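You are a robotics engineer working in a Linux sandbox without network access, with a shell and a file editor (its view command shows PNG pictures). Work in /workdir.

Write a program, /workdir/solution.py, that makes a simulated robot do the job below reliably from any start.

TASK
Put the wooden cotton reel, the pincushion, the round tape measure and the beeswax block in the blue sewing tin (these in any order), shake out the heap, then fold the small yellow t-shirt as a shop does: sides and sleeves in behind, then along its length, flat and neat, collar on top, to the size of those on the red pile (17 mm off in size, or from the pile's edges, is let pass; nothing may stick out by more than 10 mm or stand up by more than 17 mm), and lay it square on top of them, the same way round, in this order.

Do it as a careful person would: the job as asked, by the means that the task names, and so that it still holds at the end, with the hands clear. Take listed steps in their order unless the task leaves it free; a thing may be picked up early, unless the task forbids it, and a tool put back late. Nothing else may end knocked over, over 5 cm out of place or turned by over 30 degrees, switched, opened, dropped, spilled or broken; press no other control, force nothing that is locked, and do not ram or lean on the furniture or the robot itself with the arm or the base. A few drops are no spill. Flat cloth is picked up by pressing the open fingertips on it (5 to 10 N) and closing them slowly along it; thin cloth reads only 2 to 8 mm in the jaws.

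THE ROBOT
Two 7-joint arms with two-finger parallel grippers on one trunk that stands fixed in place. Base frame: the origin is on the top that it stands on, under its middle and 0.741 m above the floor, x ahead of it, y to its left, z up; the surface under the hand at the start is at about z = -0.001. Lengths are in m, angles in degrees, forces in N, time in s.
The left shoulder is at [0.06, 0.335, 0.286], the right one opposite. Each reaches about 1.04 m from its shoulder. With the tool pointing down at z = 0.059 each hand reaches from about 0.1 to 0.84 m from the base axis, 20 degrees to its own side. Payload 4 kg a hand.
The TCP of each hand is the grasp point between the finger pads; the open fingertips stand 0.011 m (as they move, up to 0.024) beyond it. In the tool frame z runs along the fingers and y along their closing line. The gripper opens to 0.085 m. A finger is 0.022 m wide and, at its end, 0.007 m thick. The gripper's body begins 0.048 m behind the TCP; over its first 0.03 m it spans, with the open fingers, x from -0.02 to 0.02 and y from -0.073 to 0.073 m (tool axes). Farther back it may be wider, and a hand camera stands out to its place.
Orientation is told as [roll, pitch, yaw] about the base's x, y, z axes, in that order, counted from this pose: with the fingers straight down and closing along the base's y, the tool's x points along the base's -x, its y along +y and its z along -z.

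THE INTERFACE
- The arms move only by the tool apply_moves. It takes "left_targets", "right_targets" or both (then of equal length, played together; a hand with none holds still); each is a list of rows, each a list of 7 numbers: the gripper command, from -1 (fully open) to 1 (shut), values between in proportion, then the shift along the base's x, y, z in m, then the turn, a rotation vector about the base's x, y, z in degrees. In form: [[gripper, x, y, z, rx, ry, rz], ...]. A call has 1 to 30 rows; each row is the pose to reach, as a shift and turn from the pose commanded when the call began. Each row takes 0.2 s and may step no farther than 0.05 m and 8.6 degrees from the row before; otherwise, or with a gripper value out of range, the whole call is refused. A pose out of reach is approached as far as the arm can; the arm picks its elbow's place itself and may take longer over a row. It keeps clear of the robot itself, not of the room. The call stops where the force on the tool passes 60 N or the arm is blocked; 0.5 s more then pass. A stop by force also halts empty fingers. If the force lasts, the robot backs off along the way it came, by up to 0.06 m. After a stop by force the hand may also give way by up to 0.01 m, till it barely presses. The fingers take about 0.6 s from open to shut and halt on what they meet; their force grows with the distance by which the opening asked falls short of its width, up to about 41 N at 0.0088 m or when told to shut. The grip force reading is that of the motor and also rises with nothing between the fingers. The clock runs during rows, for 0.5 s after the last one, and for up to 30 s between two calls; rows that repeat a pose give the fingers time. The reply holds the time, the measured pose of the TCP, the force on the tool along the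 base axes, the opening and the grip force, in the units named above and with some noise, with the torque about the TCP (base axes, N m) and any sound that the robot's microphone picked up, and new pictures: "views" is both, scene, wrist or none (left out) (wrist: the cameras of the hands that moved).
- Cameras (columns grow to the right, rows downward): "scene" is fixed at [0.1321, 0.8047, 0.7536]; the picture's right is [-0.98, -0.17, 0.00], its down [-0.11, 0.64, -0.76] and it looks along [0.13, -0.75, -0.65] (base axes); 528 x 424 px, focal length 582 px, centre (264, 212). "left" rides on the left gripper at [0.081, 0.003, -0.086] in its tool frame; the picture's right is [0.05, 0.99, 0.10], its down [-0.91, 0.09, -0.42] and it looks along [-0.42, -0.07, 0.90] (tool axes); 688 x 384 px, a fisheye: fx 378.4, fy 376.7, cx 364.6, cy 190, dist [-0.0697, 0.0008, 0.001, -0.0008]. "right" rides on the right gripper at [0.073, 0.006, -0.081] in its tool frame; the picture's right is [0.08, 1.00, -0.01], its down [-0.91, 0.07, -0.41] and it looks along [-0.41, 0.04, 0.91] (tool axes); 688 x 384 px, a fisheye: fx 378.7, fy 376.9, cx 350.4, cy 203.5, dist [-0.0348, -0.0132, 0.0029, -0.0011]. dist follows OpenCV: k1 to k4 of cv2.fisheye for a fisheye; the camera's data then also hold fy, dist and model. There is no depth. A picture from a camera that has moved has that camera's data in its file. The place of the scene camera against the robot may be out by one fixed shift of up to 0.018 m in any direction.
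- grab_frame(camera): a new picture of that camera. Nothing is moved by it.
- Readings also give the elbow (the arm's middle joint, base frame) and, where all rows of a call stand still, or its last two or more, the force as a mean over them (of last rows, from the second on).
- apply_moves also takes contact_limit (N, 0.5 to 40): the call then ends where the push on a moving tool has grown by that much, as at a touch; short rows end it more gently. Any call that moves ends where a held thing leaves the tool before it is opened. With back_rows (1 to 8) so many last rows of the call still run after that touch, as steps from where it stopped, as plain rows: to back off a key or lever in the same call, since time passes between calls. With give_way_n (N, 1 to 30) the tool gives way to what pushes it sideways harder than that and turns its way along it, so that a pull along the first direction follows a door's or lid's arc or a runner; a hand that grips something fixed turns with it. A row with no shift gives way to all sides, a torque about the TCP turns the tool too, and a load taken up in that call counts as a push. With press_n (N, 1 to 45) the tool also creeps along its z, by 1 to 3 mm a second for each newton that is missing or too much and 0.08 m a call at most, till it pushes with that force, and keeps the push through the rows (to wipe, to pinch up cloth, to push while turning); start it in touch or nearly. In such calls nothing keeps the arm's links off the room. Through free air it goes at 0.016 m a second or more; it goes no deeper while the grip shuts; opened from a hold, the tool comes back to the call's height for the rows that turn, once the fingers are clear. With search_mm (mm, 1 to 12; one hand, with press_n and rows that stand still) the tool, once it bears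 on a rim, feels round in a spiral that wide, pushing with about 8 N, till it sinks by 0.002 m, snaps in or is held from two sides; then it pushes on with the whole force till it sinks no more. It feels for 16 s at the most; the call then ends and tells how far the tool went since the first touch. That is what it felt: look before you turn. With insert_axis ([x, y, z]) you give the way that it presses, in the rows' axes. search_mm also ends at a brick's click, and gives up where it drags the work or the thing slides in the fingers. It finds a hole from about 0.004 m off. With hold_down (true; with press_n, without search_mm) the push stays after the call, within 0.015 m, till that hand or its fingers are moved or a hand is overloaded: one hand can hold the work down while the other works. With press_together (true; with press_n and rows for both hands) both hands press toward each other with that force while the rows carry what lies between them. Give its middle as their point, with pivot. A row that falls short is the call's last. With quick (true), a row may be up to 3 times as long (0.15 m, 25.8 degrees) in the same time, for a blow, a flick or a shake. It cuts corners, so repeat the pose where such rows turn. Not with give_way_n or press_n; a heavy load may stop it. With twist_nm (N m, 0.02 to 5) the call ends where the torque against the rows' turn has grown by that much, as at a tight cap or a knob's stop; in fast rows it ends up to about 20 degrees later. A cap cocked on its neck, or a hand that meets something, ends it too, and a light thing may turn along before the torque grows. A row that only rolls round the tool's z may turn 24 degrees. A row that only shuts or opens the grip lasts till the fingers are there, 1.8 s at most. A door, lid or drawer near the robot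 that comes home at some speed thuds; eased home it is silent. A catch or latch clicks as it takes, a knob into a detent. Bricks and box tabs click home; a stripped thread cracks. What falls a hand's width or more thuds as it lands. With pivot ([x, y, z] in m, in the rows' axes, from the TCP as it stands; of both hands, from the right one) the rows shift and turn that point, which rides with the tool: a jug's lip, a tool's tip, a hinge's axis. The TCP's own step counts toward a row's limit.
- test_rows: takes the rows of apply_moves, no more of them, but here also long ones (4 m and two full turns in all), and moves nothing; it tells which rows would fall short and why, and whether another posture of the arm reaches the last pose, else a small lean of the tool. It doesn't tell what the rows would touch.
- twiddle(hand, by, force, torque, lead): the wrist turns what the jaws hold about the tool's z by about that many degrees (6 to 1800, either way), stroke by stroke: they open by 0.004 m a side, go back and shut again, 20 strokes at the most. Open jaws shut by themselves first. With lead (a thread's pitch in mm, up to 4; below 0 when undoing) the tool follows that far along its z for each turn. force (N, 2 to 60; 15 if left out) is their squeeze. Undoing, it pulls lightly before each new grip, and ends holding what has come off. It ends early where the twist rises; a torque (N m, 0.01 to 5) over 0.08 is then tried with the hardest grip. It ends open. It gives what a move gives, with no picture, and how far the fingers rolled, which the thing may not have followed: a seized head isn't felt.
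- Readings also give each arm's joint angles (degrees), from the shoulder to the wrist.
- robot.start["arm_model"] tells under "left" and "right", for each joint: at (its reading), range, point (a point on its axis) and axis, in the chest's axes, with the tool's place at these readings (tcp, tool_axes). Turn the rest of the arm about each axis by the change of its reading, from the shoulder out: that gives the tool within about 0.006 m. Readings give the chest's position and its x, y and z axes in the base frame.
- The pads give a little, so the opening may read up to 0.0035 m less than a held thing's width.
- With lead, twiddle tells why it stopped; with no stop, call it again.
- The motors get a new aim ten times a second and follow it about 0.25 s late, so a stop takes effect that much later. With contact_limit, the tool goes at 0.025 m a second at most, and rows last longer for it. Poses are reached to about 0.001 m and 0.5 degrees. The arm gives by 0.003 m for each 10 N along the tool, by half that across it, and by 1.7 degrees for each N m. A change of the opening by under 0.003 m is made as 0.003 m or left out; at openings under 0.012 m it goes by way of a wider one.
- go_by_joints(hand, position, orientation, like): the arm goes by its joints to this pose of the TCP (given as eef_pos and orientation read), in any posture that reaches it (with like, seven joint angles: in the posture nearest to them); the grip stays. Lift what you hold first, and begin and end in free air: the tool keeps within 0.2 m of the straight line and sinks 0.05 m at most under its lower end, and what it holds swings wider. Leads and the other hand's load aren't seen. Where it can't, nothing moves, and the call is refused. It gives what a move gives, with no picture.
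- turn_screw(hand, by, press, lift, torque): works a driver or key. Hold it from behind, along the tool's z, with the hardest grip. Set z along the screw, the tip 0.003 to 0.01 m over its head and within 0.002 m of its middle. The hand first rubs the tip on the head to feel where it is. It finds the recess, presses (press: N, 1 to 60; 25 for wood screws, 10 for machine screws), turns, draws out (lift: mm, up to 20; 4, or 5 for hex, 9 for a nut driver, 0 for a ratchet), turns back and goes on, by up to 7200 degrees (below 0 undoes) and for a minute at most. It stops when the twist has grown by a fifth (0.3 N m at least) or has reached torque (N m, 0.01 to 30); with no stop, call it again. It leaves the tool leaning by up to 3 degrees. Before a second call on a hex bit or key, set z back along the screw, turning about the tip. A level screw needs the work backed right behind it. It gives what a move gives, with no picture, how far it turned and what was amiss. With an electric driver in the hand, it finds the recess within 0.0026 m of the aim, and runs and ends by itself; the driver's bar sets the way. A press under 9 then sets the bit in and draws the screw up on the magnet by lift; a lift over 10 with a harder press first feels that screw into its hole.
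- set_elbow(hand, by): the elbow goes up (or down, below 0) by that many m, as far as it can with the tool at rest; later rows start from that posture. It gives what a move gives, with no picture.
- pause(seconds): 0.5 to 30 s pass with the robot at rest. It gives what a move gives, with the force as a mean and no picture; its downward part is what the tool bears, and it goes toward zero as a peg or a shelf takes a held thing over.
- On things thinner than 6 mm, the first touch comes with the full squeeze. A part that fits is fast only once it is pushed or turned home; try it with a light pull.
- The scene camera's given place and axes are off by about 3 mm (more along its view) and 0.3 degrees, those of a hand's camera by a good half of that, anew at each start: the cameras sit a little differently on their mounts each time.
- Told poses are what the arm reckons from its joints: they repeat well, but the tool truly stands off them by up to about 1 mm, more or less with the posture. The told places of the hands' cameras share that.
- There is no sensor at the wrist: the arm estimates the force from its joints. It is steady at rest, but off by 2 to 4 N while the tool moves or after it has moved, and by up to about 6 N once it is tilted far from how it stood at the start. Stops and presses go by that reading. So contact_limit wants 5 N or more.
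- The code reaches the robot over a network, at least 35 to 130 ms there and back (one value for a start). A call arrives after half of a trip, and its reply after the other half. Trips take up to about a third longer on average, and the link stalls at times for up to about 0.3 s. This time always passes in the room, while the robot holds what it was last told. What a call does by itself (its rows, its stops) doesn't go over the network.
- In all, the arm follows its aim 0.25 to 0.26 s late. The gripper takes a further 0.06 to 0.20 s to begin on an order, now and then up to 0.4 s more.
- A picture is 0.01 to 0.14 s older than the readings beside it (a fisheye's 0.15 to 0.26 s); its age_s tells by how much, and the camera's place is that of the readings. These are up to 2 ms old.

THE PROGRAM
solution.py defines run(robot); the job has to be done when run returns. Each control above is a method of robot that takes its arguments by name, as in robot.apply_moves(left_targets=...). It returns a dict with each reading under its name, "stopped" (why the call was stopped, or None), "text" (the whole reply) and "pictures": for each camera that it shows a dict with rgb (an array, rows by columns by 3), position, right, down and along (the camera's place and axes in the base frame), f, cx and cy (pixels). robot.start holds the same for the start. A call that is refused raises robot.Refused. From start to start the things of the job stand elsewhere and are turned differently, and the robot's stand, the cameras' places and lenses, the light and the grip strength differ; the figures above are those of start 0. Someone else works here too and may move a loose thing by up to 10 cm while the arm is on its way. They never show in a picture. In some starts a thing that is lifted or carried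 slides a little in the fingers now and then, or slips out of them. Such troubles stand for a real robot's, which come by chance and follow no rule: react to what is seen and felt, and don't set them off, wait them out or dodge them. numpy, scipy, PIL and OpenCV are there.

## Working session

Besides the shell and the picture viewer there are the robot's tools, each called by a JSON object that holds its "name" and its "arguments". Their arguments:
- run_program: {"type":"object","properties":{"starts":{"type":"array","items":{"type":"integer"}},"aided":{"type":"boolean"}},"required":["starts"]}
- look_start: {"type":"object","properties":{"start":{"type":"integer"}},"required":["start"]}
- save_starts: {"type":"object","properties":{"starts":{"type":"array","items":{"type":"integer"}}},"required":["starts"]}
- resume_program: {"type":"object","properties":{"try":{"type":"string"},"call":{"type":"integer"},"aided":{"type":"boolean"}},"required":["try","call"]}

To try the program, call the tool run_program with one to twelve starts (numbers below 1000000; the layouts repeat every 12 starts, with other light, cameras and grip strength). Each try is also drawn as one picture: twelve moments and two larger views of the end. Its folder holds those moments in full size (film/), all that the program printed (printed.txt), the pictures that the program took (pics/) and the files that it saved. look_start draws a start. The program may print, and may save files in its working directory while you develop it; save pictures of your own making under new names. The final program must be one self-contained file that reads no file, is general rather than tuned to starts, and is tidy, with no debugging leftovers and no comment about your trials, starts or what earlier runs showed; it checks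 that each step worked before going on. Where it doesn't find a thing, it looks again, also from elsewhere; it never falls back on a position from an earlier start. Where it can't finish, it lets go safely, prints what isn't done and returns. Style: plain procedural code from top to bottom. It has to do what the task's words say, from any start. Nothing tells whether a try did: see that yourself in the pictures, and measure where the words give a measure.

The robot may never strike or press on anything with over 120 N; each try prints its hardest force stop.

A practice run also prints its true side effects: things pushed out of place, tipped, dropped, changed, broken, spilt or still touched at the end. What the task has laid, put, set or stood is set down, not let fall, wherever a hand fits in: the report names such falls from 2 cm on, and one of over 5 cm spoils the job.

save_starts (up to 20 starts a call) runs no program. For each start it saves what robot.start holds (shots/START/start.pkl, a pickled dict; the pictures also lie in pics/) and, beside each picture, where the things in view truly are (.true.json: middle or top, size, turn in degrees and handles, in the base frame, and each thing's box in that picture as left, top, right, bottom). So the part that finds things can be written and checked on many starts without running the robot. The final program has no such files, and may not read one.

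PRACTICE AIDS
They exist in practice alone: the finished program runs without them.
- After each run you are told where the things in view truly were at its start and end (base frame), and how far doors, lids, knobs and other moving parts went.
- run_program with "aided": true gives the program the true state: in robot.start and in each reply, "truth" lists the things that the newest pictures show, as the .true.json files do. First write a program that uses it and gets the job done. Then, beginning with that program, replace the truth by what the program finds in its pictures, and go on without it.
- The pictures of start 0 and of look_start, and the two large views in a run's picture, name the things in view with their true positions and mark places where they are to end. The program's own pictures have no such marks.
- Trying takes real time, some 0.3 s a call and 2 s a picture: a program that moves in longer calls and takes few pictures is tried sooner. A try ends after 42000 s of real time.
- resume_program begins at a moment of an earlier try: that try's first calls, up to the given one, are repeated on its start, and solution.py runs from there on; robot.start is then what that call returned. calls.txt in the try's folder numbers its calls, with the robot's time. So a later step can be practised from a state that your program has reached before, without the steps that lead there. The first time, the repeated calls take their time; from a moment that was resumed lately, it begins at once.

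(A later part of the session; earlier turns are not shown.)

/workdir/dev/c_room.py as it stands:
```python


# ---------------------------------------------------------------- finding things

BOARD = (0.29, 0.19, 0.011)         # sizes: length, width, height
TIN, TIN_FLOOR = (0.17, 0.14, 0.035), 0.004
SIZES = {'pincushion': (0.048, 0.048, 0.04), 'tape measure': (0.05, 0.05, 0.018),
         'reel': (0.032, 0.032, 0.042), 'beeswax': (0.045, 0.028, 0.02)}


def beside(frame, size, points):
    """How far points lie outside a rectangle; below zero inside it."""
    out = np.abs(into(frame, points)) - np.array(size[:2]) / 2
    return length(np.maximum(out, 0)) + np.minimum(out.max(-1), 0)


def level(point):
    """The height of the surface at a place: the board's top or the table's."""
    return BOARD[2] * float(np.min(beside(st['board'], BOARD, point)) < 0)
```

View /workdir/pics/a.png

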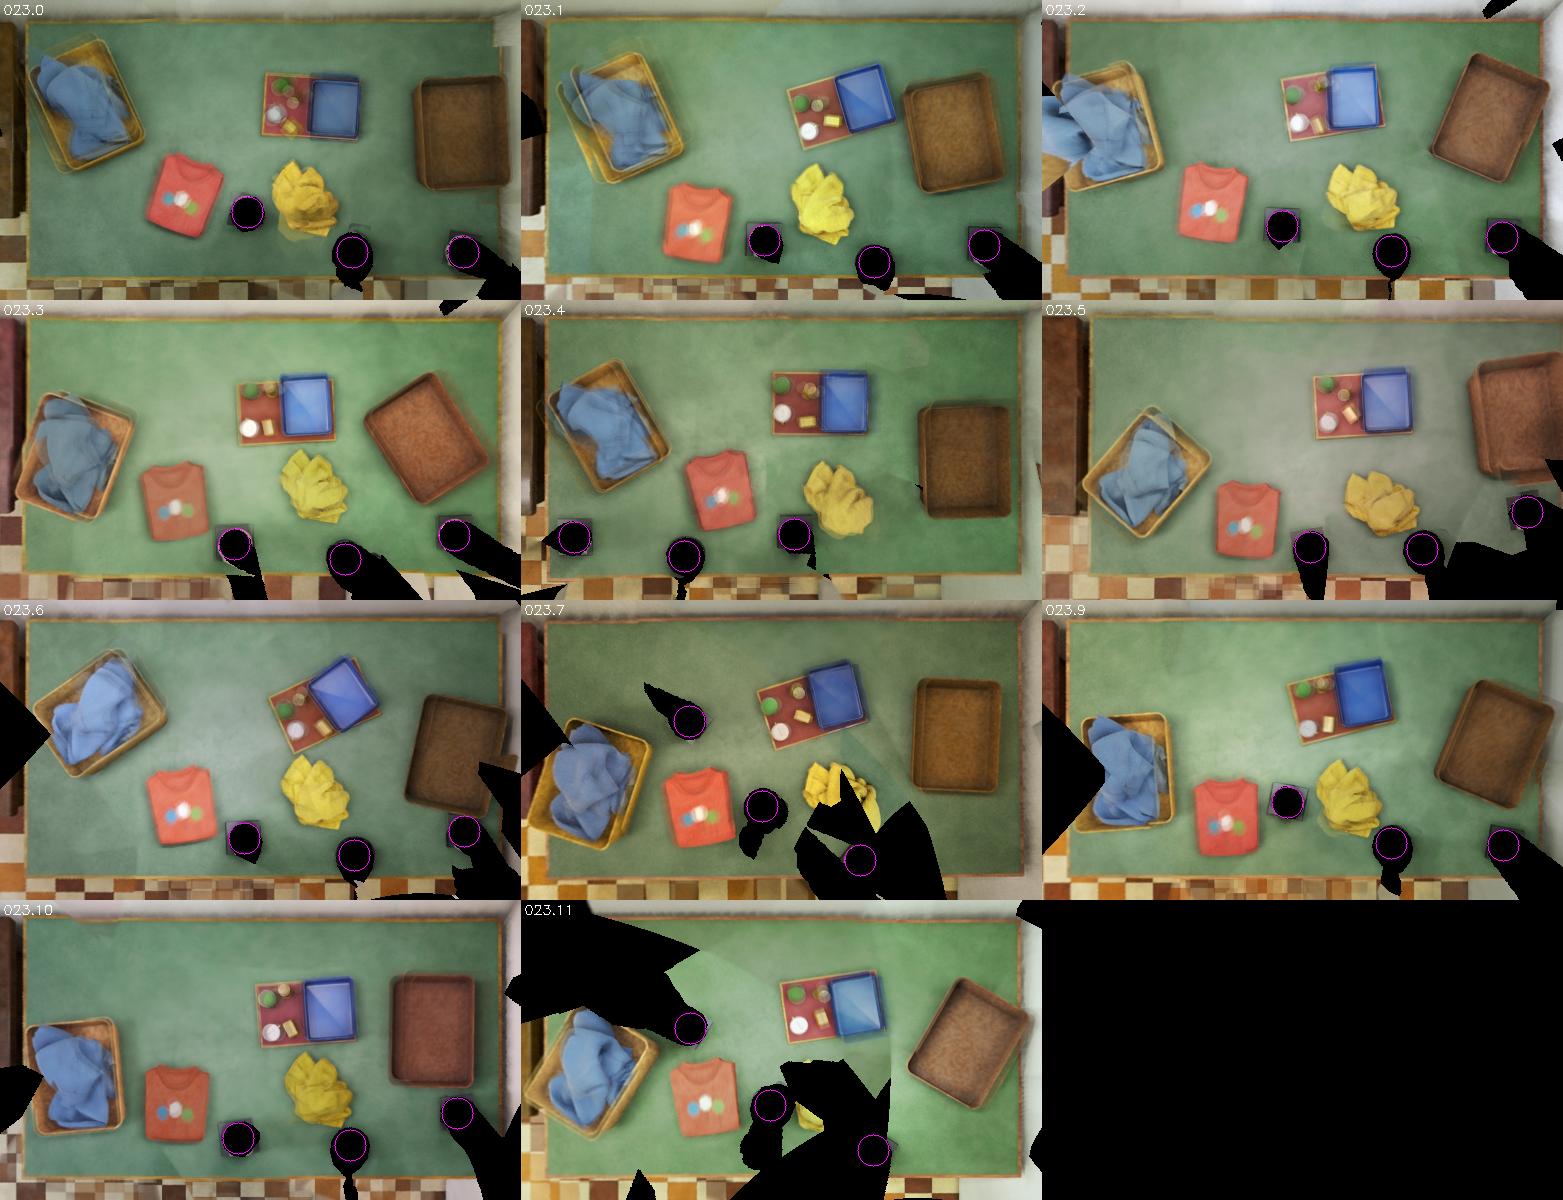

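```bash
cd /workdir && ls dev dev/old runs && wc -l dev/*.py && cat dev/b.sh && cat dev/a_motion.py
```

```text
dev:
a_motion.py
b.sh
b_vision.py
c_room.py
chk.py
crop.py
d_things.py
e.py
e_cloth.py
fake.py
fitik.py
gaps.py
geo.py
keys.pkl
kin.py
layouts.pkl
lib0.py
maps.py
maps0.py
maps1.py
mk.py
mosaic.py
o.sh
off.py
old
pre.py
res.py
sheet.py
st.py
tab.py
top.py
v.py
z_dev.py
z_exp.py

dev/old:
a_motion.py
e.py
e015.py
e018.py
e022.py
pre.py
z_dev.py
z_exp.py

runs:
002_start1
004_start0
005_start8
006_start11
006_start2
006_start7
006_start9
008_start20
008_start32
008_start44
008_start8
009_start8
010_start8
011_start8
012_start8
013_start8
014_start20
014_start32
014_start44
014_start56
015_start20
015_start32
015_start44
015_start56
015_start68
015_start8
015_start80
015_start92
016_start20
016_start32
016_start44
016_start8
017_start20
017_start32
017_start44
017_start56
017_start68
017_start8
018_start20
018_start32
018_start44
018_start56
018_start68
018_start8
018_start80
018_start92
019_start68
020_start68
021_start68
022_start68
023_start0
023_start1
023_start10
023_start11
023_start2
023_start3
023_start4
023_start5
023_start6
023_start7
023_start9
024_start68
  438 dev/a_motion.py
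  167 dev/b_vision.py
   19 dev/c_room.py
   15 dev/chk.py
   14 dev/crop.py
   56 dev/d_things.py
   24 dev/e.py
  197 dev/e_cloth.py
   34 dev/fake.py
   20 dev/fitik.py
   11 dev/gaps.py
   40 dev/geo.py
   22 dev/kin.py
  101 dev/lib0.py
   25 dev/maps.py
   24 dev/maps0.py
   22 dev/maps1.py
   17 dev/mk.py
   10 dev/mosaic.py
   25 dev/off.py
   31 dev/pre.py
   32 dev/res.py
   19 dev/sheet.py
   23 dev/st.py
   39 dev/tab.py
   33 dev/top.py
    9 dev/v.py
   49 dev/z_dev.py
   38 dev/z_exp.py
 1554 total
#!/bin/bash
cd /workdir; python3 dev/mk.py dev/a_motion.py dev/b_vision.py dev/c_room.py dev/d_things.py dev/e_cloth.py dev/z_dev.py dev/z_exp.py dev/e.py
for s in "$@"; do echo -n "$s: "; python3 dev/fake.py ${s//,/ } | cut -c1-80; grep -E "cost|Error|Failed|line .* in " /tmp/dry/out.txt | sed 's/|.*//; s/File.*py", //' | tr '\n' ';' | cut -c1-420; echo; done
import itertools

import cv2
import numpy as np
from scipy import ndimage, optimize
from scipy.spatial.transform import Rotation

HANDS = ('left', 'right')
OTHER = {'left': 'right', 'right': 'left'}
UP = np.array([0.0, 0.0, 1.0])
WIDEST = 0.085                      # opening of the jaws
TIP = 0.024                         # from the TCP to the shut fingertips
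WRIST = 0.31                        # from the wrist joint to the TCP
UPPER_ARM, FOREARM = 0.421, 0.314
TABLE = (1.45, 0.80)                # along the back wall, and out from it
SHELF_DEPTH, SHELF_HEIGHT = 0.34, 0.785
BRACKET_HEIGHT = 0.655
BARRED = 1000.0                     # the cost of what can't be done

st = {}                             # the robot, its newest readings and what has been found


class Failed(Exception):
    """A step could not be done."""


# ---------------------------------------------------------------- geometry

def length(v):
    return np.linalg.norm(v, axis=-1)


def unit(v):
    return np.asarray(v, float) / (np.linalg.norm(v, axis=-1, keepdims=True) + 1e-12)


def heading(degrees):
    a = np.radians(degrees)
    return np.stack([np.cos(a), np.sin(a), 0 * a], -1)


def bearing(v):
    return np.degrees(np.arctan2(v[..., 1], v[..., 0]))


def wrap(degrees, period=360.0):
    return (degrees + period / 2) % period - period / 2


def at(point, height=0.0):
    """The place at this height above the table."""
    return np.array([point[0], point[1], st['table_z'] + height])


def turn(vector):
    return Rotation.from_rotvec(vector, degrees=True).as_matrix()


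def turn_between(first, second):
    return Rotation.from_matrix(second @ first.T).as_rotvec(degrees=True)


def tool(facing, lean=0.0, toward=0.0):
    """Tool axes: fingers down with the camera on the side `facing`, then leant to point `toward`."""
    return turn(lean * heading(toward - 90)) @ np.column_stack([heading(facing), heading(facing - 90), -UP])


def into(frame, points):
    """Points of the base frame as seen from a frame (x, y, yaw) on the table."""
    return (np.asarray(points)[..., :2] - frame[:2]) @ heading(frame[2] + np.array([0, 90]))[:, :2].T


def out_of(frame, points, height=0.0):
    """Points given in a frame (x, y, yaw) on the table, as places in the base frame."""
    return at(frame, height) + np.asarray(points, float) @ heading(frame[2] + np.array([0, 90]))


# ---------------------------------------------------------------- the arms' model

def pose(hand):
    """The place of the fingertips and the tool's axes."""
    axes = Rotation.from_euler('xyz', st['now'][hand + '_orientation'], degrees=True).as_matrix() @ tool(180)
    return st['now'][hand + '_eef_pos'] + TIP * axes[:, 2], axes


def joints(hand):
    return np.array(st['now'][hand + '_joint angles'], float)


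def holds(hand):
    return st['gap'][hand] == 0


def shoulder(hand):
    return st['arm'][hand]['shoulder']


def read_arms(start):
    st['arm'] = {}
    for hand in HANDS:
        arm = st['arm'][hand] = {key: np.array(value, float) for key, value in start['arm_model'][hand].items()}
        points = np.vstack([arm['point'], arm['tcp'] + TIP * arm['tool_axes'][2]]) + start['chest position']
        arm.update(foot=points[0], link=np.diff(points, axis=0), shoulder=np.r_[points[0, :2], points[1, 2]],
                   cross=np.cross(np.eye(3), unit(arm['axis'])[:, None]))


def kinematics(hand, q):
    """Fingertips, tool axes, and a point and the direction of each joint's axis, for any number of postures."""
    arm = st['arm'][hand]
    a = np.radians(q - arm['at'])[..., None, None]
    turns = np.eye(3) + np.sin(a) * arm['cross'] + (1 - np.cos(a)) * (arm['cross'] @ arm['cross'])
    for i in range(1, 7):
        turns[..., i, :, :] = turns[..., i - 1, :, :] @ turns[..., i, :, :]
    links = (turns @ arm['link'][..., None])[..., 0]
    ends = arm['foot'] + np.cumsum(links, -2)
    return ends[..., 6, :], turns[..., 6, :, :] @ arm['tool_axes'].T, ends - links, (turns @ arm['axis'][..., None])[..., 0]


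def settle(hand, q, tip, axes, free=np.ones(7)):
    """Joint angles for poses by the least change from q, as the arm finds them, and whether they get there."""
    for _ in range(9):
        now, now_axes, points, directions = kinematics(hand, q)
        spin = axes @ np.swapaxes(now_axes, -1, -2)
        error = np.concatenate([tip - now, 0.5 * (spin - np.swapaxes(spin, -1, -2))[..., [2, 0, 1], [1, 2, 0]]], -1)
        there = (np.abs(error).max(-1) < 0.001) & (np.trace(spin, axis1=-1, axis2=-2) > 2)
        if there.all():
            break
        columns = np.concatenate([np.cross(directions, now[..., None, :] - points), directions], -1) * free[:, None]
        square = np.swapaxes(columns, -1, -2) @ columns + 1e-5 * np.eye(6)
        change = np.degrees(columns @ np.linalg.solve(square, error[..., None]))[..., 0]
        q = q + change * np.minimum(1, 25 / (np.abs(change).max(-1, keepdims=True) + 1e-9))
    return q, there


def postures(hand, tip, axes, twist):
    """Elbow-up joint angles for a row of poses, with the upper arm twisted as given, and whether they get there."""
    wrist = tip - (TIP + WRIST) * axes[:, :, 2] - shoulder(hand)
    span = np.clip(length(wrist), 0.2, 0.73)
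    lift = np.arccos((UPPER_ARM ** 2 + span ** 2 - FOREARM ** 2) / (2 * UPPER_ARM * span))
    q = np.zeros((len(axes), 7))
    q[:, 0] = bearing(wrist) * st['arm'][hand]['axis'][0, 2]
    q[:, 1] = np.degrees(np.arccos(unit(wrist)[:, 2]) - lift)
    q[:, 3] = np.degrees(np.arccos((span ** 2 - UPPER_ARM ** 2 - FOREARM ** 2) / (2 * UPPER_ARM * FOREARM)))
    _, straight, _, directions = kinematics(hand, q)
    m = np.swapaxes(straight, 1, 2) @ axes
    angles = np.degrees([np.arctan2(m[:, 1, 2], m[:, 0, 2]), np.arccos(np.clip(m[:, 2, 2], -1, 1)), np.arctan2(m[:, 2, 1], -m[:, 2, 0])]).T
    angles = np.where(np.abs(angles[:, :1]) > 110, wrap(angles * [1, -1, 1] + [180, 0, 180]), angles)
    q[:, 4:] = angles * np.sign((directions[:, 4:] @ straight)[:, [0, 1, 2], [2, 1, 2]])
    for part in (0.5, 1):
        q[:, 2] = part * twist
        q, there = settle(hand, q, tip, axes, free=np.array([1, 1, 0, 1, 1, 1, 1]))
    return wrap(q), there


def joint_room(hand, q):
    """Degrees to the nearest end of a joint, or to a nearly straight elbow."""
    limits = st['arm'][hand]['range']
    return np.minimum(np.minimum(q - limits[:, 0], limits[:, 1] - q).min(-1), np.abs(q[..., 3]) - 10)


def arm_balls(hand, q):
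    """The arm as balls (x, y, z, radius): pedestal, upper arm, forearm, hand and fingers."""
    tip, axes, points, _ = kinematics(hand, q)
    top, elbow, wrist, gap = shoulder(hand), points[..., 3:4, :], points[..., 5:6, :], st['gap'][hand]
    parts = [(0, 0, -0.274, 0.045), (0, 0, -0.224, 0.042), (0, 0, -0.174, 0.042), (0, 0, -0.129, 0.042),
             (0.055, 0.02, -0.184, 0.03), (0.055, -0.02, -0.184, 0.03), (0.083, 0, -0.117, 0.024), (-0.045, 0, -0.144, 0.02)]
    for side in (-1, 1):
        parts += [(0, side * (0.035 + 0.22 * gap), -0.09, 0.02), (0, side * (0.015 + gap / 2), -0.052, 0.016),
                  (0, side * (0.004 + gap / 2), -0.019, 0.011)]
    parts = np.array(parts)
    centres = np.concatenate([top + 0 * elbow - np.array([0.25, 0.19, 0.13, 0.07, 0])[:, None] * UP,
                              top + np.linspace(0.2, 1, 5)[:, None] * (elbow - top),
                              elbow + np.linspace(0.25, 1, 4)[:, None] * (wrist - elbow),
                              tip[..., None, :] + parts[:, :3] @ np.swapaxes(axes, -1, -2)], -2)
    radii = np.r_[[0.05] * 4, 0.068, 0.058, 0.05, 0.05, 0.055, 0.062, 0.054, 0.046, 0.045, 0.052, parts[:, 3]]
    return np.concatenate([centres, radii[:, None] + 0 * centres[..., :1]], -1)


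def ball_gap(some, others):
    a, b = some[..., :3], others[..., :3]
    squares = (a * a).sum(-1)[..., None] + (b * b).sum(-1)[..., None, :] - 2 * a @ np.swapaxes(b, -1, -2)
    return (np.sqrt(np.abs(squares)) - some[..., None, 3] - others[..., None, :, 3]).min((-1, -2))


MAST = np.array([(0, 0, 0.03, 0.055), (0.025, 0, 0.09, 0.038), (-0.05, 0, 0.105, 0.035), (-0.085, 0, 0.11, 0.035)]
                + [(-0.005 - 0.2 * z, 0, 0.11 + z, 0.02) for z in np.arange(0.03, 0.9, 0.03)])


def room_gap(balls):
    """The least distance of an arm from the walls, the shelf, the table, what stands on it and its own pedestal."""
    moving = balls[..., 5:, :]
    along, out = np.moveaxis(into(st['table'], moving), -1, 0)
    height, radius = moving[..., 2] - st['table_z'], moving[..., 3]
    shelf = np.hypot(np.maximum(out - SHELF_DEPTH, 0), np.maximum(SHELF_HEIGHT - height, 0))
    strut = BRACKET_HEIGHT + (SHELF_HEIGHT - BRACKET_HEIGHT) * out / 0.28
    bracket = np.hypot(np.minimum(np.abs(along - 0.015), np.abs(along - TABLE[0] + 0.015)),
                       np.maximum.reduce([0.9 * (strut - height), out - 0.28, 0 * out]))
    gaps = [along, out, shelf, bracket]
    for frame, size in st['boxes'].values():
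        beside = length(np.maximum(np.abs(into(frame, moving)) - np.array(size[:2]) / 2, 0))
        gaps.append(np.hypot(beside, np.maximum(height - size[2], 0)))
    return np.minimum.reduce([(np.minimum.reduce(gaps) - radius).min(-1), (height - radius)[..., :-6].min(-1),
                              ball_gap(moving, MAST), ball_gap(balls[..., 15:, :], balls[..., :7, :])])


# ---------------------------------------------------------------- planning

LEANS = np.array([np.zeros(3)] + [lean * heading(side) for lean in (8, 16, 25, 35, 46, 58, 72, 86) for side in range(0, 360, 30)])


def cut_up(paths, step, swing):
    """Each hand's waypoints (place, axes, a size) with so many put between that no step or turn is too large."""
    result = {hand: [path[0]] for hand, path in paths.items()}
    for k in range(1, max(map(len, paths.values()))):
        legs = {hand: (result[hand][-1], path[min(k, len(path) - 1)]) for hand, path in paths.items()}
        turns = {hand: turn_between(a[1], b[1]) for hand, (a, b) in legs.items()}
        count = int(np.ceil(max(max(length(b[0] - a[0]) / step, length(turns[hand]) / swing, 1) for hand, (a, b) in legs.items())))
        for hand, (a, b) in legs.items():
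            result[hand] += [(a[0] + f * (b[0] - a[0]), turn(f * turns[hand]) @ a[1], (1 - f) * abs(a[2]) + f * abs(b[2]))
                             for f in np.arange(1, count) / count] + [b]
    return result


def strain(hand, q, there, other):
    """The cost of postures: it grows near joint ends, near the room and near the other arm's balls."""
    balls = arm_balls(hand, q)
    gap, room = np.minimum(room_gap(balls), ball_gap(balls, other)), joint_room(hand, q)
    return ((np.clip(0.03 - gap, 0, 0.1) / 0.01) ** 2 + (np.clip(15 - room, 0, 30) / 6) ** 2
            + (np.clip(20 - np.abs(q[..., 5]), 0, 20) / 12) ** 2 + BARRED * (~there | (gap < 0.004) | (room < 2.5)))


def best_leans(hand, nodes, others, anew):
    """The cheapest way to lean one tool along its nodes (place, axes, lean allowed): cost, axes and postures.

    An allowance below zero keeps the closing line level, so that both fingertips touch together.
    """
    layers = []
    for (tip, wanted, slack), other in zip(nodes, others):
        leans = LEANS[(length(LEANS) <= abs(slack) + 0.5) & ((slack > 0) | (np.abs(LEANS[:, 0]) < 0.1))]
        axes, own = wanted @ turn(leans), 2 * (length(leans) / max(abs(slack), 1)) ** 2
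        if layers:
            total = cost[:, None] + 8 * length(layers[-1][0][:, None, :, 2] - axes[:, :, 2]) ** 2
            back = total.argmin(0)
            q, there = settle(hand, layers[-1][1][back], tip, axes)
            cost = total.min(0) + own + strain(hand, q, there, other) + (np.abs(q - layers[-1][1][back]).max(1) / 40) ** 4
        elif anew:
            twist = np.repeat([0, 25, -25, 55, -55], len(axes))
            axes, back = np.tile(axes, (5, 1, 1)), None
            q, there = postures(hand, tip, axes, twist)
            cost = np.tile(own, 5) + (twist / 60) ** 2 + strain(hand, q, there, other)
        else:
            axes, q, back, cost = pose(hand)[1][None], joints(hand)[None], None, np.zeros(1)
        layers.append((axes, q, back))
    best, chosen = cost.argmin(), []
    for axes, q, back in layers[::-1]:
        chosen.insert(0, (axes[best], q[best]))
        best = None if back is None else back[best]
    return cost.min(), [axes for axes, _ in chosen], np.array([q for _, q in chosen])


def plan(paths, anew=False):
    """Leans and postures for waypoints (place, axes, lean allowed); `anew` leaves the first posture free."""
    nodes = cut_up(paths, 0.09, 30)
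    count = len(next(iter(nodes.values())))
    balls = {hand: [arm_balls(hand, joints(hand))[:5 if hand in paths or anew and not holds(hand) else None]] * count
             for hand in HANDS}
    result = {'cost': {}, 'path': {}, 'q': {}}
    for hand in list(paths) * len(paths):
        result['cost'][hand], axes, result['q'][hand] = best_leans(hand, nodes[hand], balls[OTHER[hand]], anew)
        result['path'][hand] = [(node[0], a) for node, a in zip(nodes[hand], axes)]
        balls[hand] = arm_balls(hand, result['q'][hand])
    return dict(result, cost=sum(result['cost'].values()))


def cheapest(plans):
    return min(plans, key=lambda one: one['cost'])


def half_turned(path):
    return [(tip, axes * [-1, -1, 1], slack) for tip, axes, slack in path]


def plan_either_way(paths):
    """The best plan from a free posture, with each tool as given or half a turn round."""
    choices = [[(plan({hand: way}, True)['cost'], hand, way) for way in (path, half_turned(path))] for hand, path in paths.items()]
    best = {'cost': np.inf}
    for choice in sorted(itertools.product(*choices), key=lambda choice: sum(c[0] for c in choice)):
        if sum(c[0] for c in choice) < best['cost'] - 1:
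            best = cheapest([best, plan({hand: way for _, hand, way in choice}, True)])
    return best


# ---------------------------------------------------------------- moving

def command(name, **arguments):
    st['now'] = getattr(st['robot'], name)(**arguments)
    return st['now']


def jaw(hand):
    return st['now'][hand + '_finger_gap']


def force(hand):
    return np.array(st['now'][hand + '_ft_force'])


def grip_value(gap):
    return float(np.clip(1 - 2 * gap / WIDEST, -1, 1))


def check_rows(rows):
    """Refuse rows in which an arm would fall short or come to touch something."""
    balls = {hand: arm_balls(hand, joints(hand)) for hand in HANDS}
    for hand in rows:
        angles = [joints(hand)]
        for tip, axes, _ in rows[hand][1:]:
            q, there = settle(hand, angles[-1], tip, axes)
            if not there or joint_room(hand, q) < min(0, joint_room(hand, angles[0])):
                raise Failed('the %s arm does not reach' % hand)
            angles.append(q)
        balls[hand] = arm_balls(hand, np.array(angles))
    gaps = np.minimum.reduce([room_gap(balls[hand]) for hand in rows] + [ball_gap(*balls.values())])
    if gaps.min() < min(0, gaps[0]) - 0.004:
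        raise Failed('an arm has no room for its move')


def move(paths, pace=0.045, rest=0, **options):
    """Go along waypoints (fingertips, axes, opening; None keeps one), `pace` metres a row; False if stopped."""
    full = {}
    for hand, path in paths.items():
        full[hand] = [(*pose(hand), st['gap'][hand])]
        for given in path:
            full[hand].append(tuple(old if new is None else new for old, new in zip(full[hand][-1], (*given, None, None))))
    rows = cut_up(full, pace, 24 if options.get('quick') else 8)
    check_rows(rows)
    rows = {hand: [(tip - TIP * axes[:, 2], axes, gap) for tip, axes, gap in row + row[-1:] * rest] for hand, row in rows.items()}
    for first in range(0, len(next(iter(rows.values()))) - 1, 30):
        targets = {}
        for hand, row in rows.items():
            (origin, origin_axes, _), *part = row[first:first + 31]
            targets[hand + '_targets'] = [[grip_value(gap), *(p - origin), *turn_between(origin_axes, axes)] for p, axes, gap in part]
            st['gap'][hand] = float(part[-1][2])
        if command('apply_moves', **targets, **options)['stopped']:
            return False
    return True


def upright(hand):
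    """The tool's axes without its lean."""
    axes = pose(hand)[1]
    return turn(unit(np.cross(axes[:, 2], -UP)) * np.degrees(np.arccos(np.clip(-axes[2, 2], -1, 1)))) @ axes


def carry(paths, **options):
    """Go along waypoints (fingertips, axes, lean allowed), leaning the tools as the arms need."""
    best = plan({hand: [(pose(hand)[0], upright(hand), 90)] + path for hand, path in paths.items()})
    return move({hand: path[1:] for hand, path in best['path'].items()}, **options)


def joint_line_is_free(hand, first, second, other, floor):
    parts = np.linspace(0, 1, 3 + int(np.abs(second - first)[:6].max() / 4 + abs(second - first)[6] / 20))[1:-1]
    balls = arm_balls(hand, first + parts[:, None] * (second - first))
    return (min(room_gap(balls).min(), ball_gap(balls, other).min()) >= floor[0]
            and (balls[:, 13:, 2] - balls[:, 13:, 3]).min() >= floor[1])


def joint_route(hand, goal):
    """Postures that lead to the goal by straight lines in the joints; None if no way is found."""
    now = joints(hand)
    other = arm_balls(OTHER[hand], joints(OTHER[hand]))
    ends = arm_balls(hand, np.array([now, goal]))
    if ball_gap(ends[1], other) < 0:
        return None
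    floor = (min(0.014, room_gap(ends).min(), ball_gap(ends, other).min()) - 0.002,
             min(st['table_z'] + 0.14, (ends[:, 13:, 2] - ends[:, 13:, 3]).min()) - 0.01)
    if joint_line_is_free(hand, now, goal, other, floor):
        return [goal]
    chance = np.random.default_rng(0)
    spread = np.linspace(5, 50, 400)[:, None] * [1, 0.6, 1, 0.6, 0.5, 0.6, 0.3]
    vias = now + chance.uniform(0.2, 0.8, spread.shape) * (goal - now) + chance.normal(0, spread)
    for via in vias[(joint_room(hand, vias) > 4) & (room_gap(arm_balls(hand, vias)) > 0.012)]:
        if joint_line_is_free(hand, now, via, other, floor) and joint_line_is_free(hand, via, goal, other, floor):
            return [via, goal]
    return None


def go_to_posture(hand, goal):
    """Take an empty hand through free air to these joint angles; False if no way is found."""
    route = joint_route(hand, goal) if np.abs(goal - joints(hand)).max() > 1 else []
    while route:
        tip, axes, _, _ = kinematics(hand, route[0])
        orientation = Rotation.from_matrix(axes @ tool(180).T).as_euler('xyz', degrees=True)
        try:
            command('go_by_joints', hand=hand, position=(tip - TIP * axes[:, 2]).tolist(),
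                    orientation=orientation.tolist(), like=route[0].tolist())
        except st['robot'].Refused:
            if np.abs(route[0] - joints(hand)).max() < 15:
                return False
            route.insert(0, (route[0] + joints(hand)) / 2)
            continue
        if st['now']['stopped']:
            raise Failed('the %s arm was stopped on its way' % hand)
        route.pop(0)
    return route is not None


def make_way(hand, balls):
    """Park an empty hand well clear of these balls, unless it is so already."""
    if holds(hand) or ball_gap(arm_balls(hand, joints(hand))[6:], balls) > 0.035:
        return
    side, far, high = (np.ravel(a) for a in np.meshgrid(np.arange(-170, 171, 10), (0.27, 0.35, 0.45), (0.17, 0.3)))
    tips = at(shoulder(hand)) + far[:, None] * heading(side) + high[:, None] * UP
    q, there = postures(hand, tips, np.array([tool(s) for s in side]), 0)
    q[:, 6] = np.clip(joints(hand)[6], -150, 150)
    cost = (strain(hand, q, there, arm_balls(OTHER[hand], joints(OTHER[hand]))) + np.abs(q - joints(hand)).max(1) / 30
            + (np.clip(0.08 - ball_gap(arm_balls(hand, q)[:, 6:], balls), 0, 1) / 0.015) ** 2)
    if not any(go_to_posture(hand, q[i]) for i in np.argsort(cost)[:4] if cost[i] < BARRED):
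        raise Failed('the %s arm finds no place to wait' % hand)


def begin(best):
    """Take the empty hands to where a plan begins, and an idle hand out of its way."""
    if best['cost'] >= BARRED:
        raise Failed('the arms do not reach')
    waiting = {hand: q[0] for hand, q in best['q'].items()}
    for hand in set(HANDS) - set(waiting):
        make_way(hand, arm_balls(OTHER[hand], best['q'][OTHER[hand]]).reshape(-1, 4))
    for _ in range(4):
        for hand in list(waiting):
            if go_to_posture(hand, waiting[hand]):
                del waiting[hand]
        if not waiting:
            return
        hand = next(iter(waiting))
        make_way(OTHER[hand], arm_balls(hand, np.linspace(joints(hand), waiting[hand], 8)).reshape(-1, 4))
        waiting = {h: best['q'][h][0] for h in (hand, OTHER[hand]) if h in best['q']}
    raise Failed('the arms find no way')
```

```bash
cd /workdir && cat dev/b_vision.py dev/c_room.py dev/d_things.py
```

```text
# ---------------------------------------------------------------- pictures

CELL = 0.002                        # a pixel of the map of the table


def project(picture, points):
    """Where points of the base frame lie in a hand camera's picture."""
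    offset = np.asarray(points) - picture['position']
    x, y, z = offset @ picture['right'], offset @ picture['down'], offset @ picture['along']
    radius = np.hypot(x, y) + 1e-9
    angle = np.minimum(np.arctan2(radius, z), 1.35)
    scale = angle * np.polyval([*picture['dist'][::-1], 1], angle * angle) / radius
    return np.stack([picture['cx'] + picture['f'] * x * scale, picture['cy'] + picture['fy'] * y * scale], -1)


def rays(picture, pixels):
    """The directions in which a hand camera sees these pixels."""
    flat = (np.asarray(pixels, float) - [picture['cx'], picture['cy']]) / [picture['f'], picture['fy']]
    angle = length(flat)
    for _ in range(8):
        angle = length(flat) / np.polyval([*picture['dist'][::-1], 1], angle * angle)
    across = unit(flat) @ np.array([picture['right'], picture['down']])
    return across * np.sin(angle)[..., None] + np.cos(angle)[..., None] * picture['along']


def on_level(picture, pixels, height):
    """Where these pixels lie if they are at this height above the table."""
    directions = rays(picture, pixels)
    return picture['position'] + directions * (st['table_z'] + height - picture['position'][2]) / np.minimum(directions[..., 2:], -0.01)


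def robot_in(picture, hand):
    """The pixels that the robot's own parts hide."""
    hidden = np.zeros(picture['rgb'].shape[:2], np.uint8)
    tip, axes = pose(hand)
    half = jaw(hand) / 2
    for side in (-1, 1):
        finger = [(x, side * y, z) for x in (-0.014, 0.014) for y, z in
                  ((half - 0.002, 0.002), (half + 0.01, 0.002), (half - 0.002, -0.055), (half + 0.024, -0.05))]
        knuckle = [(x, side * y, z) for x in (-0.022, 0.022) for y, z in
                   ((half - 0.002, -0.04), (half + 0.022, -0.04), (0, -0.1), (half + 0.035, -0.1))]
        for part in (finger, knuckle):
            cv2.fillConvexPoly(hidden, cv2.convexHull(project(picture, tip + part @ axes.T).astype(np.int32)), 1)
    links = [arm_balls(hand, joints(hand))[:12], arm_balls(OTHER[hand], joints(OTHER[hand]))]
    balls = np.vstack([MAST, *links, *((link[1:] + link[:-1]) / 2 for link in links)])
    sight = unit(balls[:, :3] - picture['position'])
    across = unit(np.cross(sight, [0.3, 0.5, 0.8]))
    rings = heading(np.arange(0, 360, 30))[:, :2] @ np.stack([across, np.cross(sight, across)], 1)
    for ring in project(picture, balls[:, None, :3] + rings * (balls[:, None, 3:] + 0.008))[sight @ picture['along'] > 0.2]:
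        cv2.fillConvexPoly(hidden, ring.astype(np.int32), 1)
    return hidden > 0


def look(hand):
    """A new picture from a hand's camera."""
    picture = dict(st['robot'].grab_frame(camera=hand)['pictures'][hand])
    picture['hidden'] = robot_in(picture, hand)
    return picture


def colours(picture):
    return np.moveaxis(cv2.GaussianBlur(picture['rgb'].astype(np.float32), (0, 0), 0.8) + 1, -1, 0)


def yellowness(picture):
    red, green, blue = colours(picture)
    return (np.minimum(red, green) - blue) / (np.maximum(red, green) + 40)


def sample(picture, values, points):
    """The values that a picture has at a grid of points, and how well it shows each of them."""
    pixels = project(picture, points).astype(np.float32)
    clear = cv2.distanceTransform(np.pad(~picture['hidden'][1:-1, 1:-1], 1).astype(np.uint8), cv2.DIST_L2, 3)
    steep = np.clip(unit(picture['position'] - points)[..., 2], 0, 1)
    weight = cv2.remap(np.clip((clear - 1) / 10, 0, 1), pixels, None, cv2.INTER_LINEAR) * steep ** 6
    return cv2.remap(values.astype(np.float32), pixels, None, cv2.INTER_LINEAR), weight


def from_above(pictures, measure, frame, reach, height):
    """A map round a frame of what `measure` finds in the pictures, and where the map is known."""
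    steps = np.arange(-reach, reach + CELL / 2, CELL)
    points = out_of(frame, np.stack(np.meshgrid(steps, steps, indexing='ij'), -1), height)
    values, weights = np.moveaxis([sample(picture, measure(picture), points) for picture in pictures], 1, 0)
    return (values * weights).sum(0) / (weights.sum(0) + 1e-9), weights.sum(0) > 1e-4


def read_cameras(start):
    """Each hand camera's data in its tool's frame, counted from the fingertips."""
    st['camera'] = {}
    for hand in HANDS:
        picture, (tip, axes) = start['pictures'][hand], pose(hand)
        st['camera'][hand] = dict(picture, position=(picture['position'] - tip) @ axes,
                                  **{key: picture[key] @ axes for key in ('right', 'down', 'along')})


def in_sight(hand, q, points):
    """For each posture, which points the camera would see above the fingers and past the other arm and the mast."""
    camera, (tip, axes, _, _) = st['camera'][hand], kinematics(hand, q)
    pixels = project(camera, (points - tip[:, None]) @ axes)
    lowest = project(camera, [0.014, 0, 0])[1] - 6
    framed = (pixels > 8).all(-1) & (pixels < [camera['rgb'].shape[1] - 8, lowest]).all(-1)
    eye = (tip + axes @ camera['position'])[:, None]
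    balls = np.vstack([MAST, arm_balls(OTHER[hand], joints(OTHER[hand])), arm_balls(hand, joints(hand))[:5]])
    to_balls, sight = balls[:, :3] - eye, points - eye
    along = np.clip(unit(sight) @ np.swapaxes(to_balls, 1, 2), 0, length(sight)[..., None])
    return framed & ((to_balls ** 2).sum(-1)[:, None] - along ** 2 > (balls[:, 3] + 0.012) ** 2).all(-1), sight


def view(points, heights=(0.42, 0.52, 0.6), most=3):
    """Pictures by the empty hands that together show these points from above."""
    pictures, wanted = [], np.ones(len(points), bool)
    while len(pictures) < most and wanted.mean() > 0.02:
        middle, choices = points[wanted].mean(0), []
        aside = np.vstack([np.zeros(3), *(far * heading(np.arange(0, 360, 45)) for far in (0.1, 0.22))])
        eyes = np.array([at(middle + shift, height) for shift in aside for height in heights for _ in range(12)])
        for hand in (hand for hand in HANDS if not holds(hand)):
            camera = st['camera'][hand]
            axes = np.tile([tool(facing) for facing in st['table'][2] + np.arange(0, 360, 30)], (len(eyes) // 12, 1, 1))
            swing = np.cross(axes @ rays(camera, [camera['cx'], 0.68 * camera['cy']]), unit(middle - eyes))
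            axes = turn(unit(swing) * np.degrees(np.arcsin(length(swing)))[:, None]) @ axes
            q, there = postures(hand, eyes - axes @ camera['position'], axes, 0)
            cost = strain(hand, q, there, arm_balls(OTHER[hand], joints(OTHER[hand]))) + np.abs(q - joints(hand)).max(1) / 60
            q, cost = np.vstack([joints(hand), q[cost < BARRED]]), np.r_[-1, cost[cost < BARRED]]
            seen, sight = in_sight(hand, q, points)
            cost += 40 * (1 - seen * np.abs(unit(sight)[..., 2]))[:, wanted].mean(1) + 10 * length(sight).mean(1)
            choices.append((cost.min(), hand, q[cost.argmin()], seen[cost.argmin()]))
        _, hand, q, seen = min(choices)
        if pictures and not (seen & wanted).any():
            break
        go_to_posture(hand, q)
        pictures.append(look(hand))
        wanted &= ~seen
    return pictures


def patch(frame, low, high, height=0.0):
    """A grid of places that covers a rectangle given in a frame."""
    return out_of(frame, np.reshape(np.stack(np.meshgrid(*np.linspace(low, high, 8).T), -1), (-1, 2)), height)


def disc(radius):
    return cv2.getStructuringElement(cv2.MORPH_ELLIPSE, (2 * radius + 1, 2 * radius + 1))


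def outline_of(mask):
    """The outline of a map's largest blob, anticlockwise from above, in the map's frame; None if there is none."""
    contours, _ = cv2.findContours(mask.astype(np.uint8), cv2.RETR_EXTERNAL, cv2.CHAIN_APPROX_NONE)
    if not contours:
        return None
    return (max(contours, key=cv2.contourArea)[:, 0, ::-1] - (len(mask) - 1) / 2) * CELL


def area(outline):
    return cv2.contourArea(outline.astype(np.float32))


def filled(outline, reach):
    mask = np.zeros((int(2 * reach / CELL + 1.5),) * 2, np.uint8)
    return cv2.fillPoly(mask, [np.round((np.asarray(outline)[:, ::-1] + reach) / CELL).astype(np.int32)], 1) > 0


def overlap(first, second):
    """The share that two outlines have in common."""
    first, second = filled(first, 0.4), filled(second, 0.4)
    return (first & second).sum() / max((first | second).sum(), 1)


# ---------------------------------------------------------------- finding things

BOARD = (0.29, 0.19, 0.011)         # sizes: length, width, height
TIN, TIN_FLOOR = (0.17, 0.14, 0.035), 0.004
SIZES = {'pincushion': (0.048, 0.048, 0.04), 'tape measure': (0.05, 0.05, 0.018),
         'reel': (0.032, 0.032, 0.042), 'beeswax': (0.045, 0.028, 0.02)}


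def beside(frame, size, points):
    """How far points lie outside a rectangle; below zero inside it."""
    out = np.abs(into(frame, points)) - np.array(size[:2]) / 2
    return length(np.maximum(out, 0)) + np.minimum(out.max(-1), 0)


def level(point):
    """The height of the surface at a place: the board's top or the table's."""
    return BOARD[2] * float(np.min(beside(st['board'], BOARD, point)) < 0)


# ---------------------------------------------------------------- the tin and the small things

SLOTS = {'pincushion': (-0.031, 0.031), 'tape measure': (-0.03, -0.031), 'reel': (0.037, 0.033), 'beeswax': (0.037, -0.03)}


def finger_room(name, closing, gap):
    """How near the open fingers come to the tin and to the other things."""
    fingers = out_of(np.r_[st['things'][name][:2], closing], [(x * (gap / 2 + 0.006), y) for x in (-1, 1) for y in (-0.007, 0.007)])
    gaps = [beside(st['tin'], TIN, fingers) - 0.003]
    gaps += [length(fingers[:, :2] - frame[:2]) - SIZES[other][0] / 2 for other, frame in st['things'].items() if other != name]
    return np.min(gaps) - 0.007


def lift_and_lower(start, end, closings, lift):
    """Waypoints from above one place, down to it and over to another, with the closing line's bearing at each."""
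    first, second = (tool(closing + 90) for closing in closings)
    top = max(start[2], end[2]) + lift
    return [(start + 0.14 * UP, first, 25), (start + 0.06 * UP, first, 0), (start, first, 0), (np.r_[start[:2], top], first, 0),
            (np.r_[end[:2], top], second, 0), (end, second, 0)]


def take_over(best, gap, least):
    """Grip, carry and set down as planned; False if the jaws held less than `least` on the way."""
    begin(best)
    (hand, path), = best['path'].items()
    done = move({hand: [(*path[1], gap)]}) and move({hand: [path[2]]}, contact_limit=10)
    if done:
        move({hand: [(None, None, 0.0)]})
        done = jaw(hand) > least and move({hand: path[3:-1]}, pace=0.02) and jaw(hand) > least
    if done:
        move({hand: path[-1:]}, contact_limit=8)
    move({hand: [(None, None, gap)]})
    carry({hand: [(pose(hand)[0] + up * UP, upright(hand), slack) for up, slack in ((0.06, 0), (0.14, 25))]})
    return done


def put_in_tin(name):
    frame, (long, wide, high) = st['things'][name], SIZES[name]
    gap = wide + 0.014
    closings = frame[2] + np.array([90]) if long > wide else np.arange(0, 180, 10)
    closing = max(closings, key=lambda c: min(finger_room(name, c, gap), 0.015) - abs(wrap(c - st['tin'][2], 180)) / 20000)
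    above = 0.002 if high < 0.03 else 0.006
    path = lift_and_lower(at(frame, level(frame) + above), out_of(st['tin'], SLOTS[name], level(st['tin']) + TIN_FLOOR + above),
                          (closing, closing + wrap(st['tin'][2] - closing, 180)), 0.048)
    take_over(cheapest([plan_either_way({hand: path}) for hand in HANDS]), gap, 0.01)


def move_tin(goal):
    choices = []
    for end in (1, -1):
        start, finish = (out_of(frame, (end * (TIN[0] / 2 + 0.001), 0), level(frame) + 0.011) for frame in (st['tin'], goal))
        path = lift_and_lower(start, finish, (st['tin'][2], goal[2]), 0.018)
        choices += [plan_either_way({hand: path}) for hand in HANDS]
    take_over(cheapest(choices), 0.02, -1)
```

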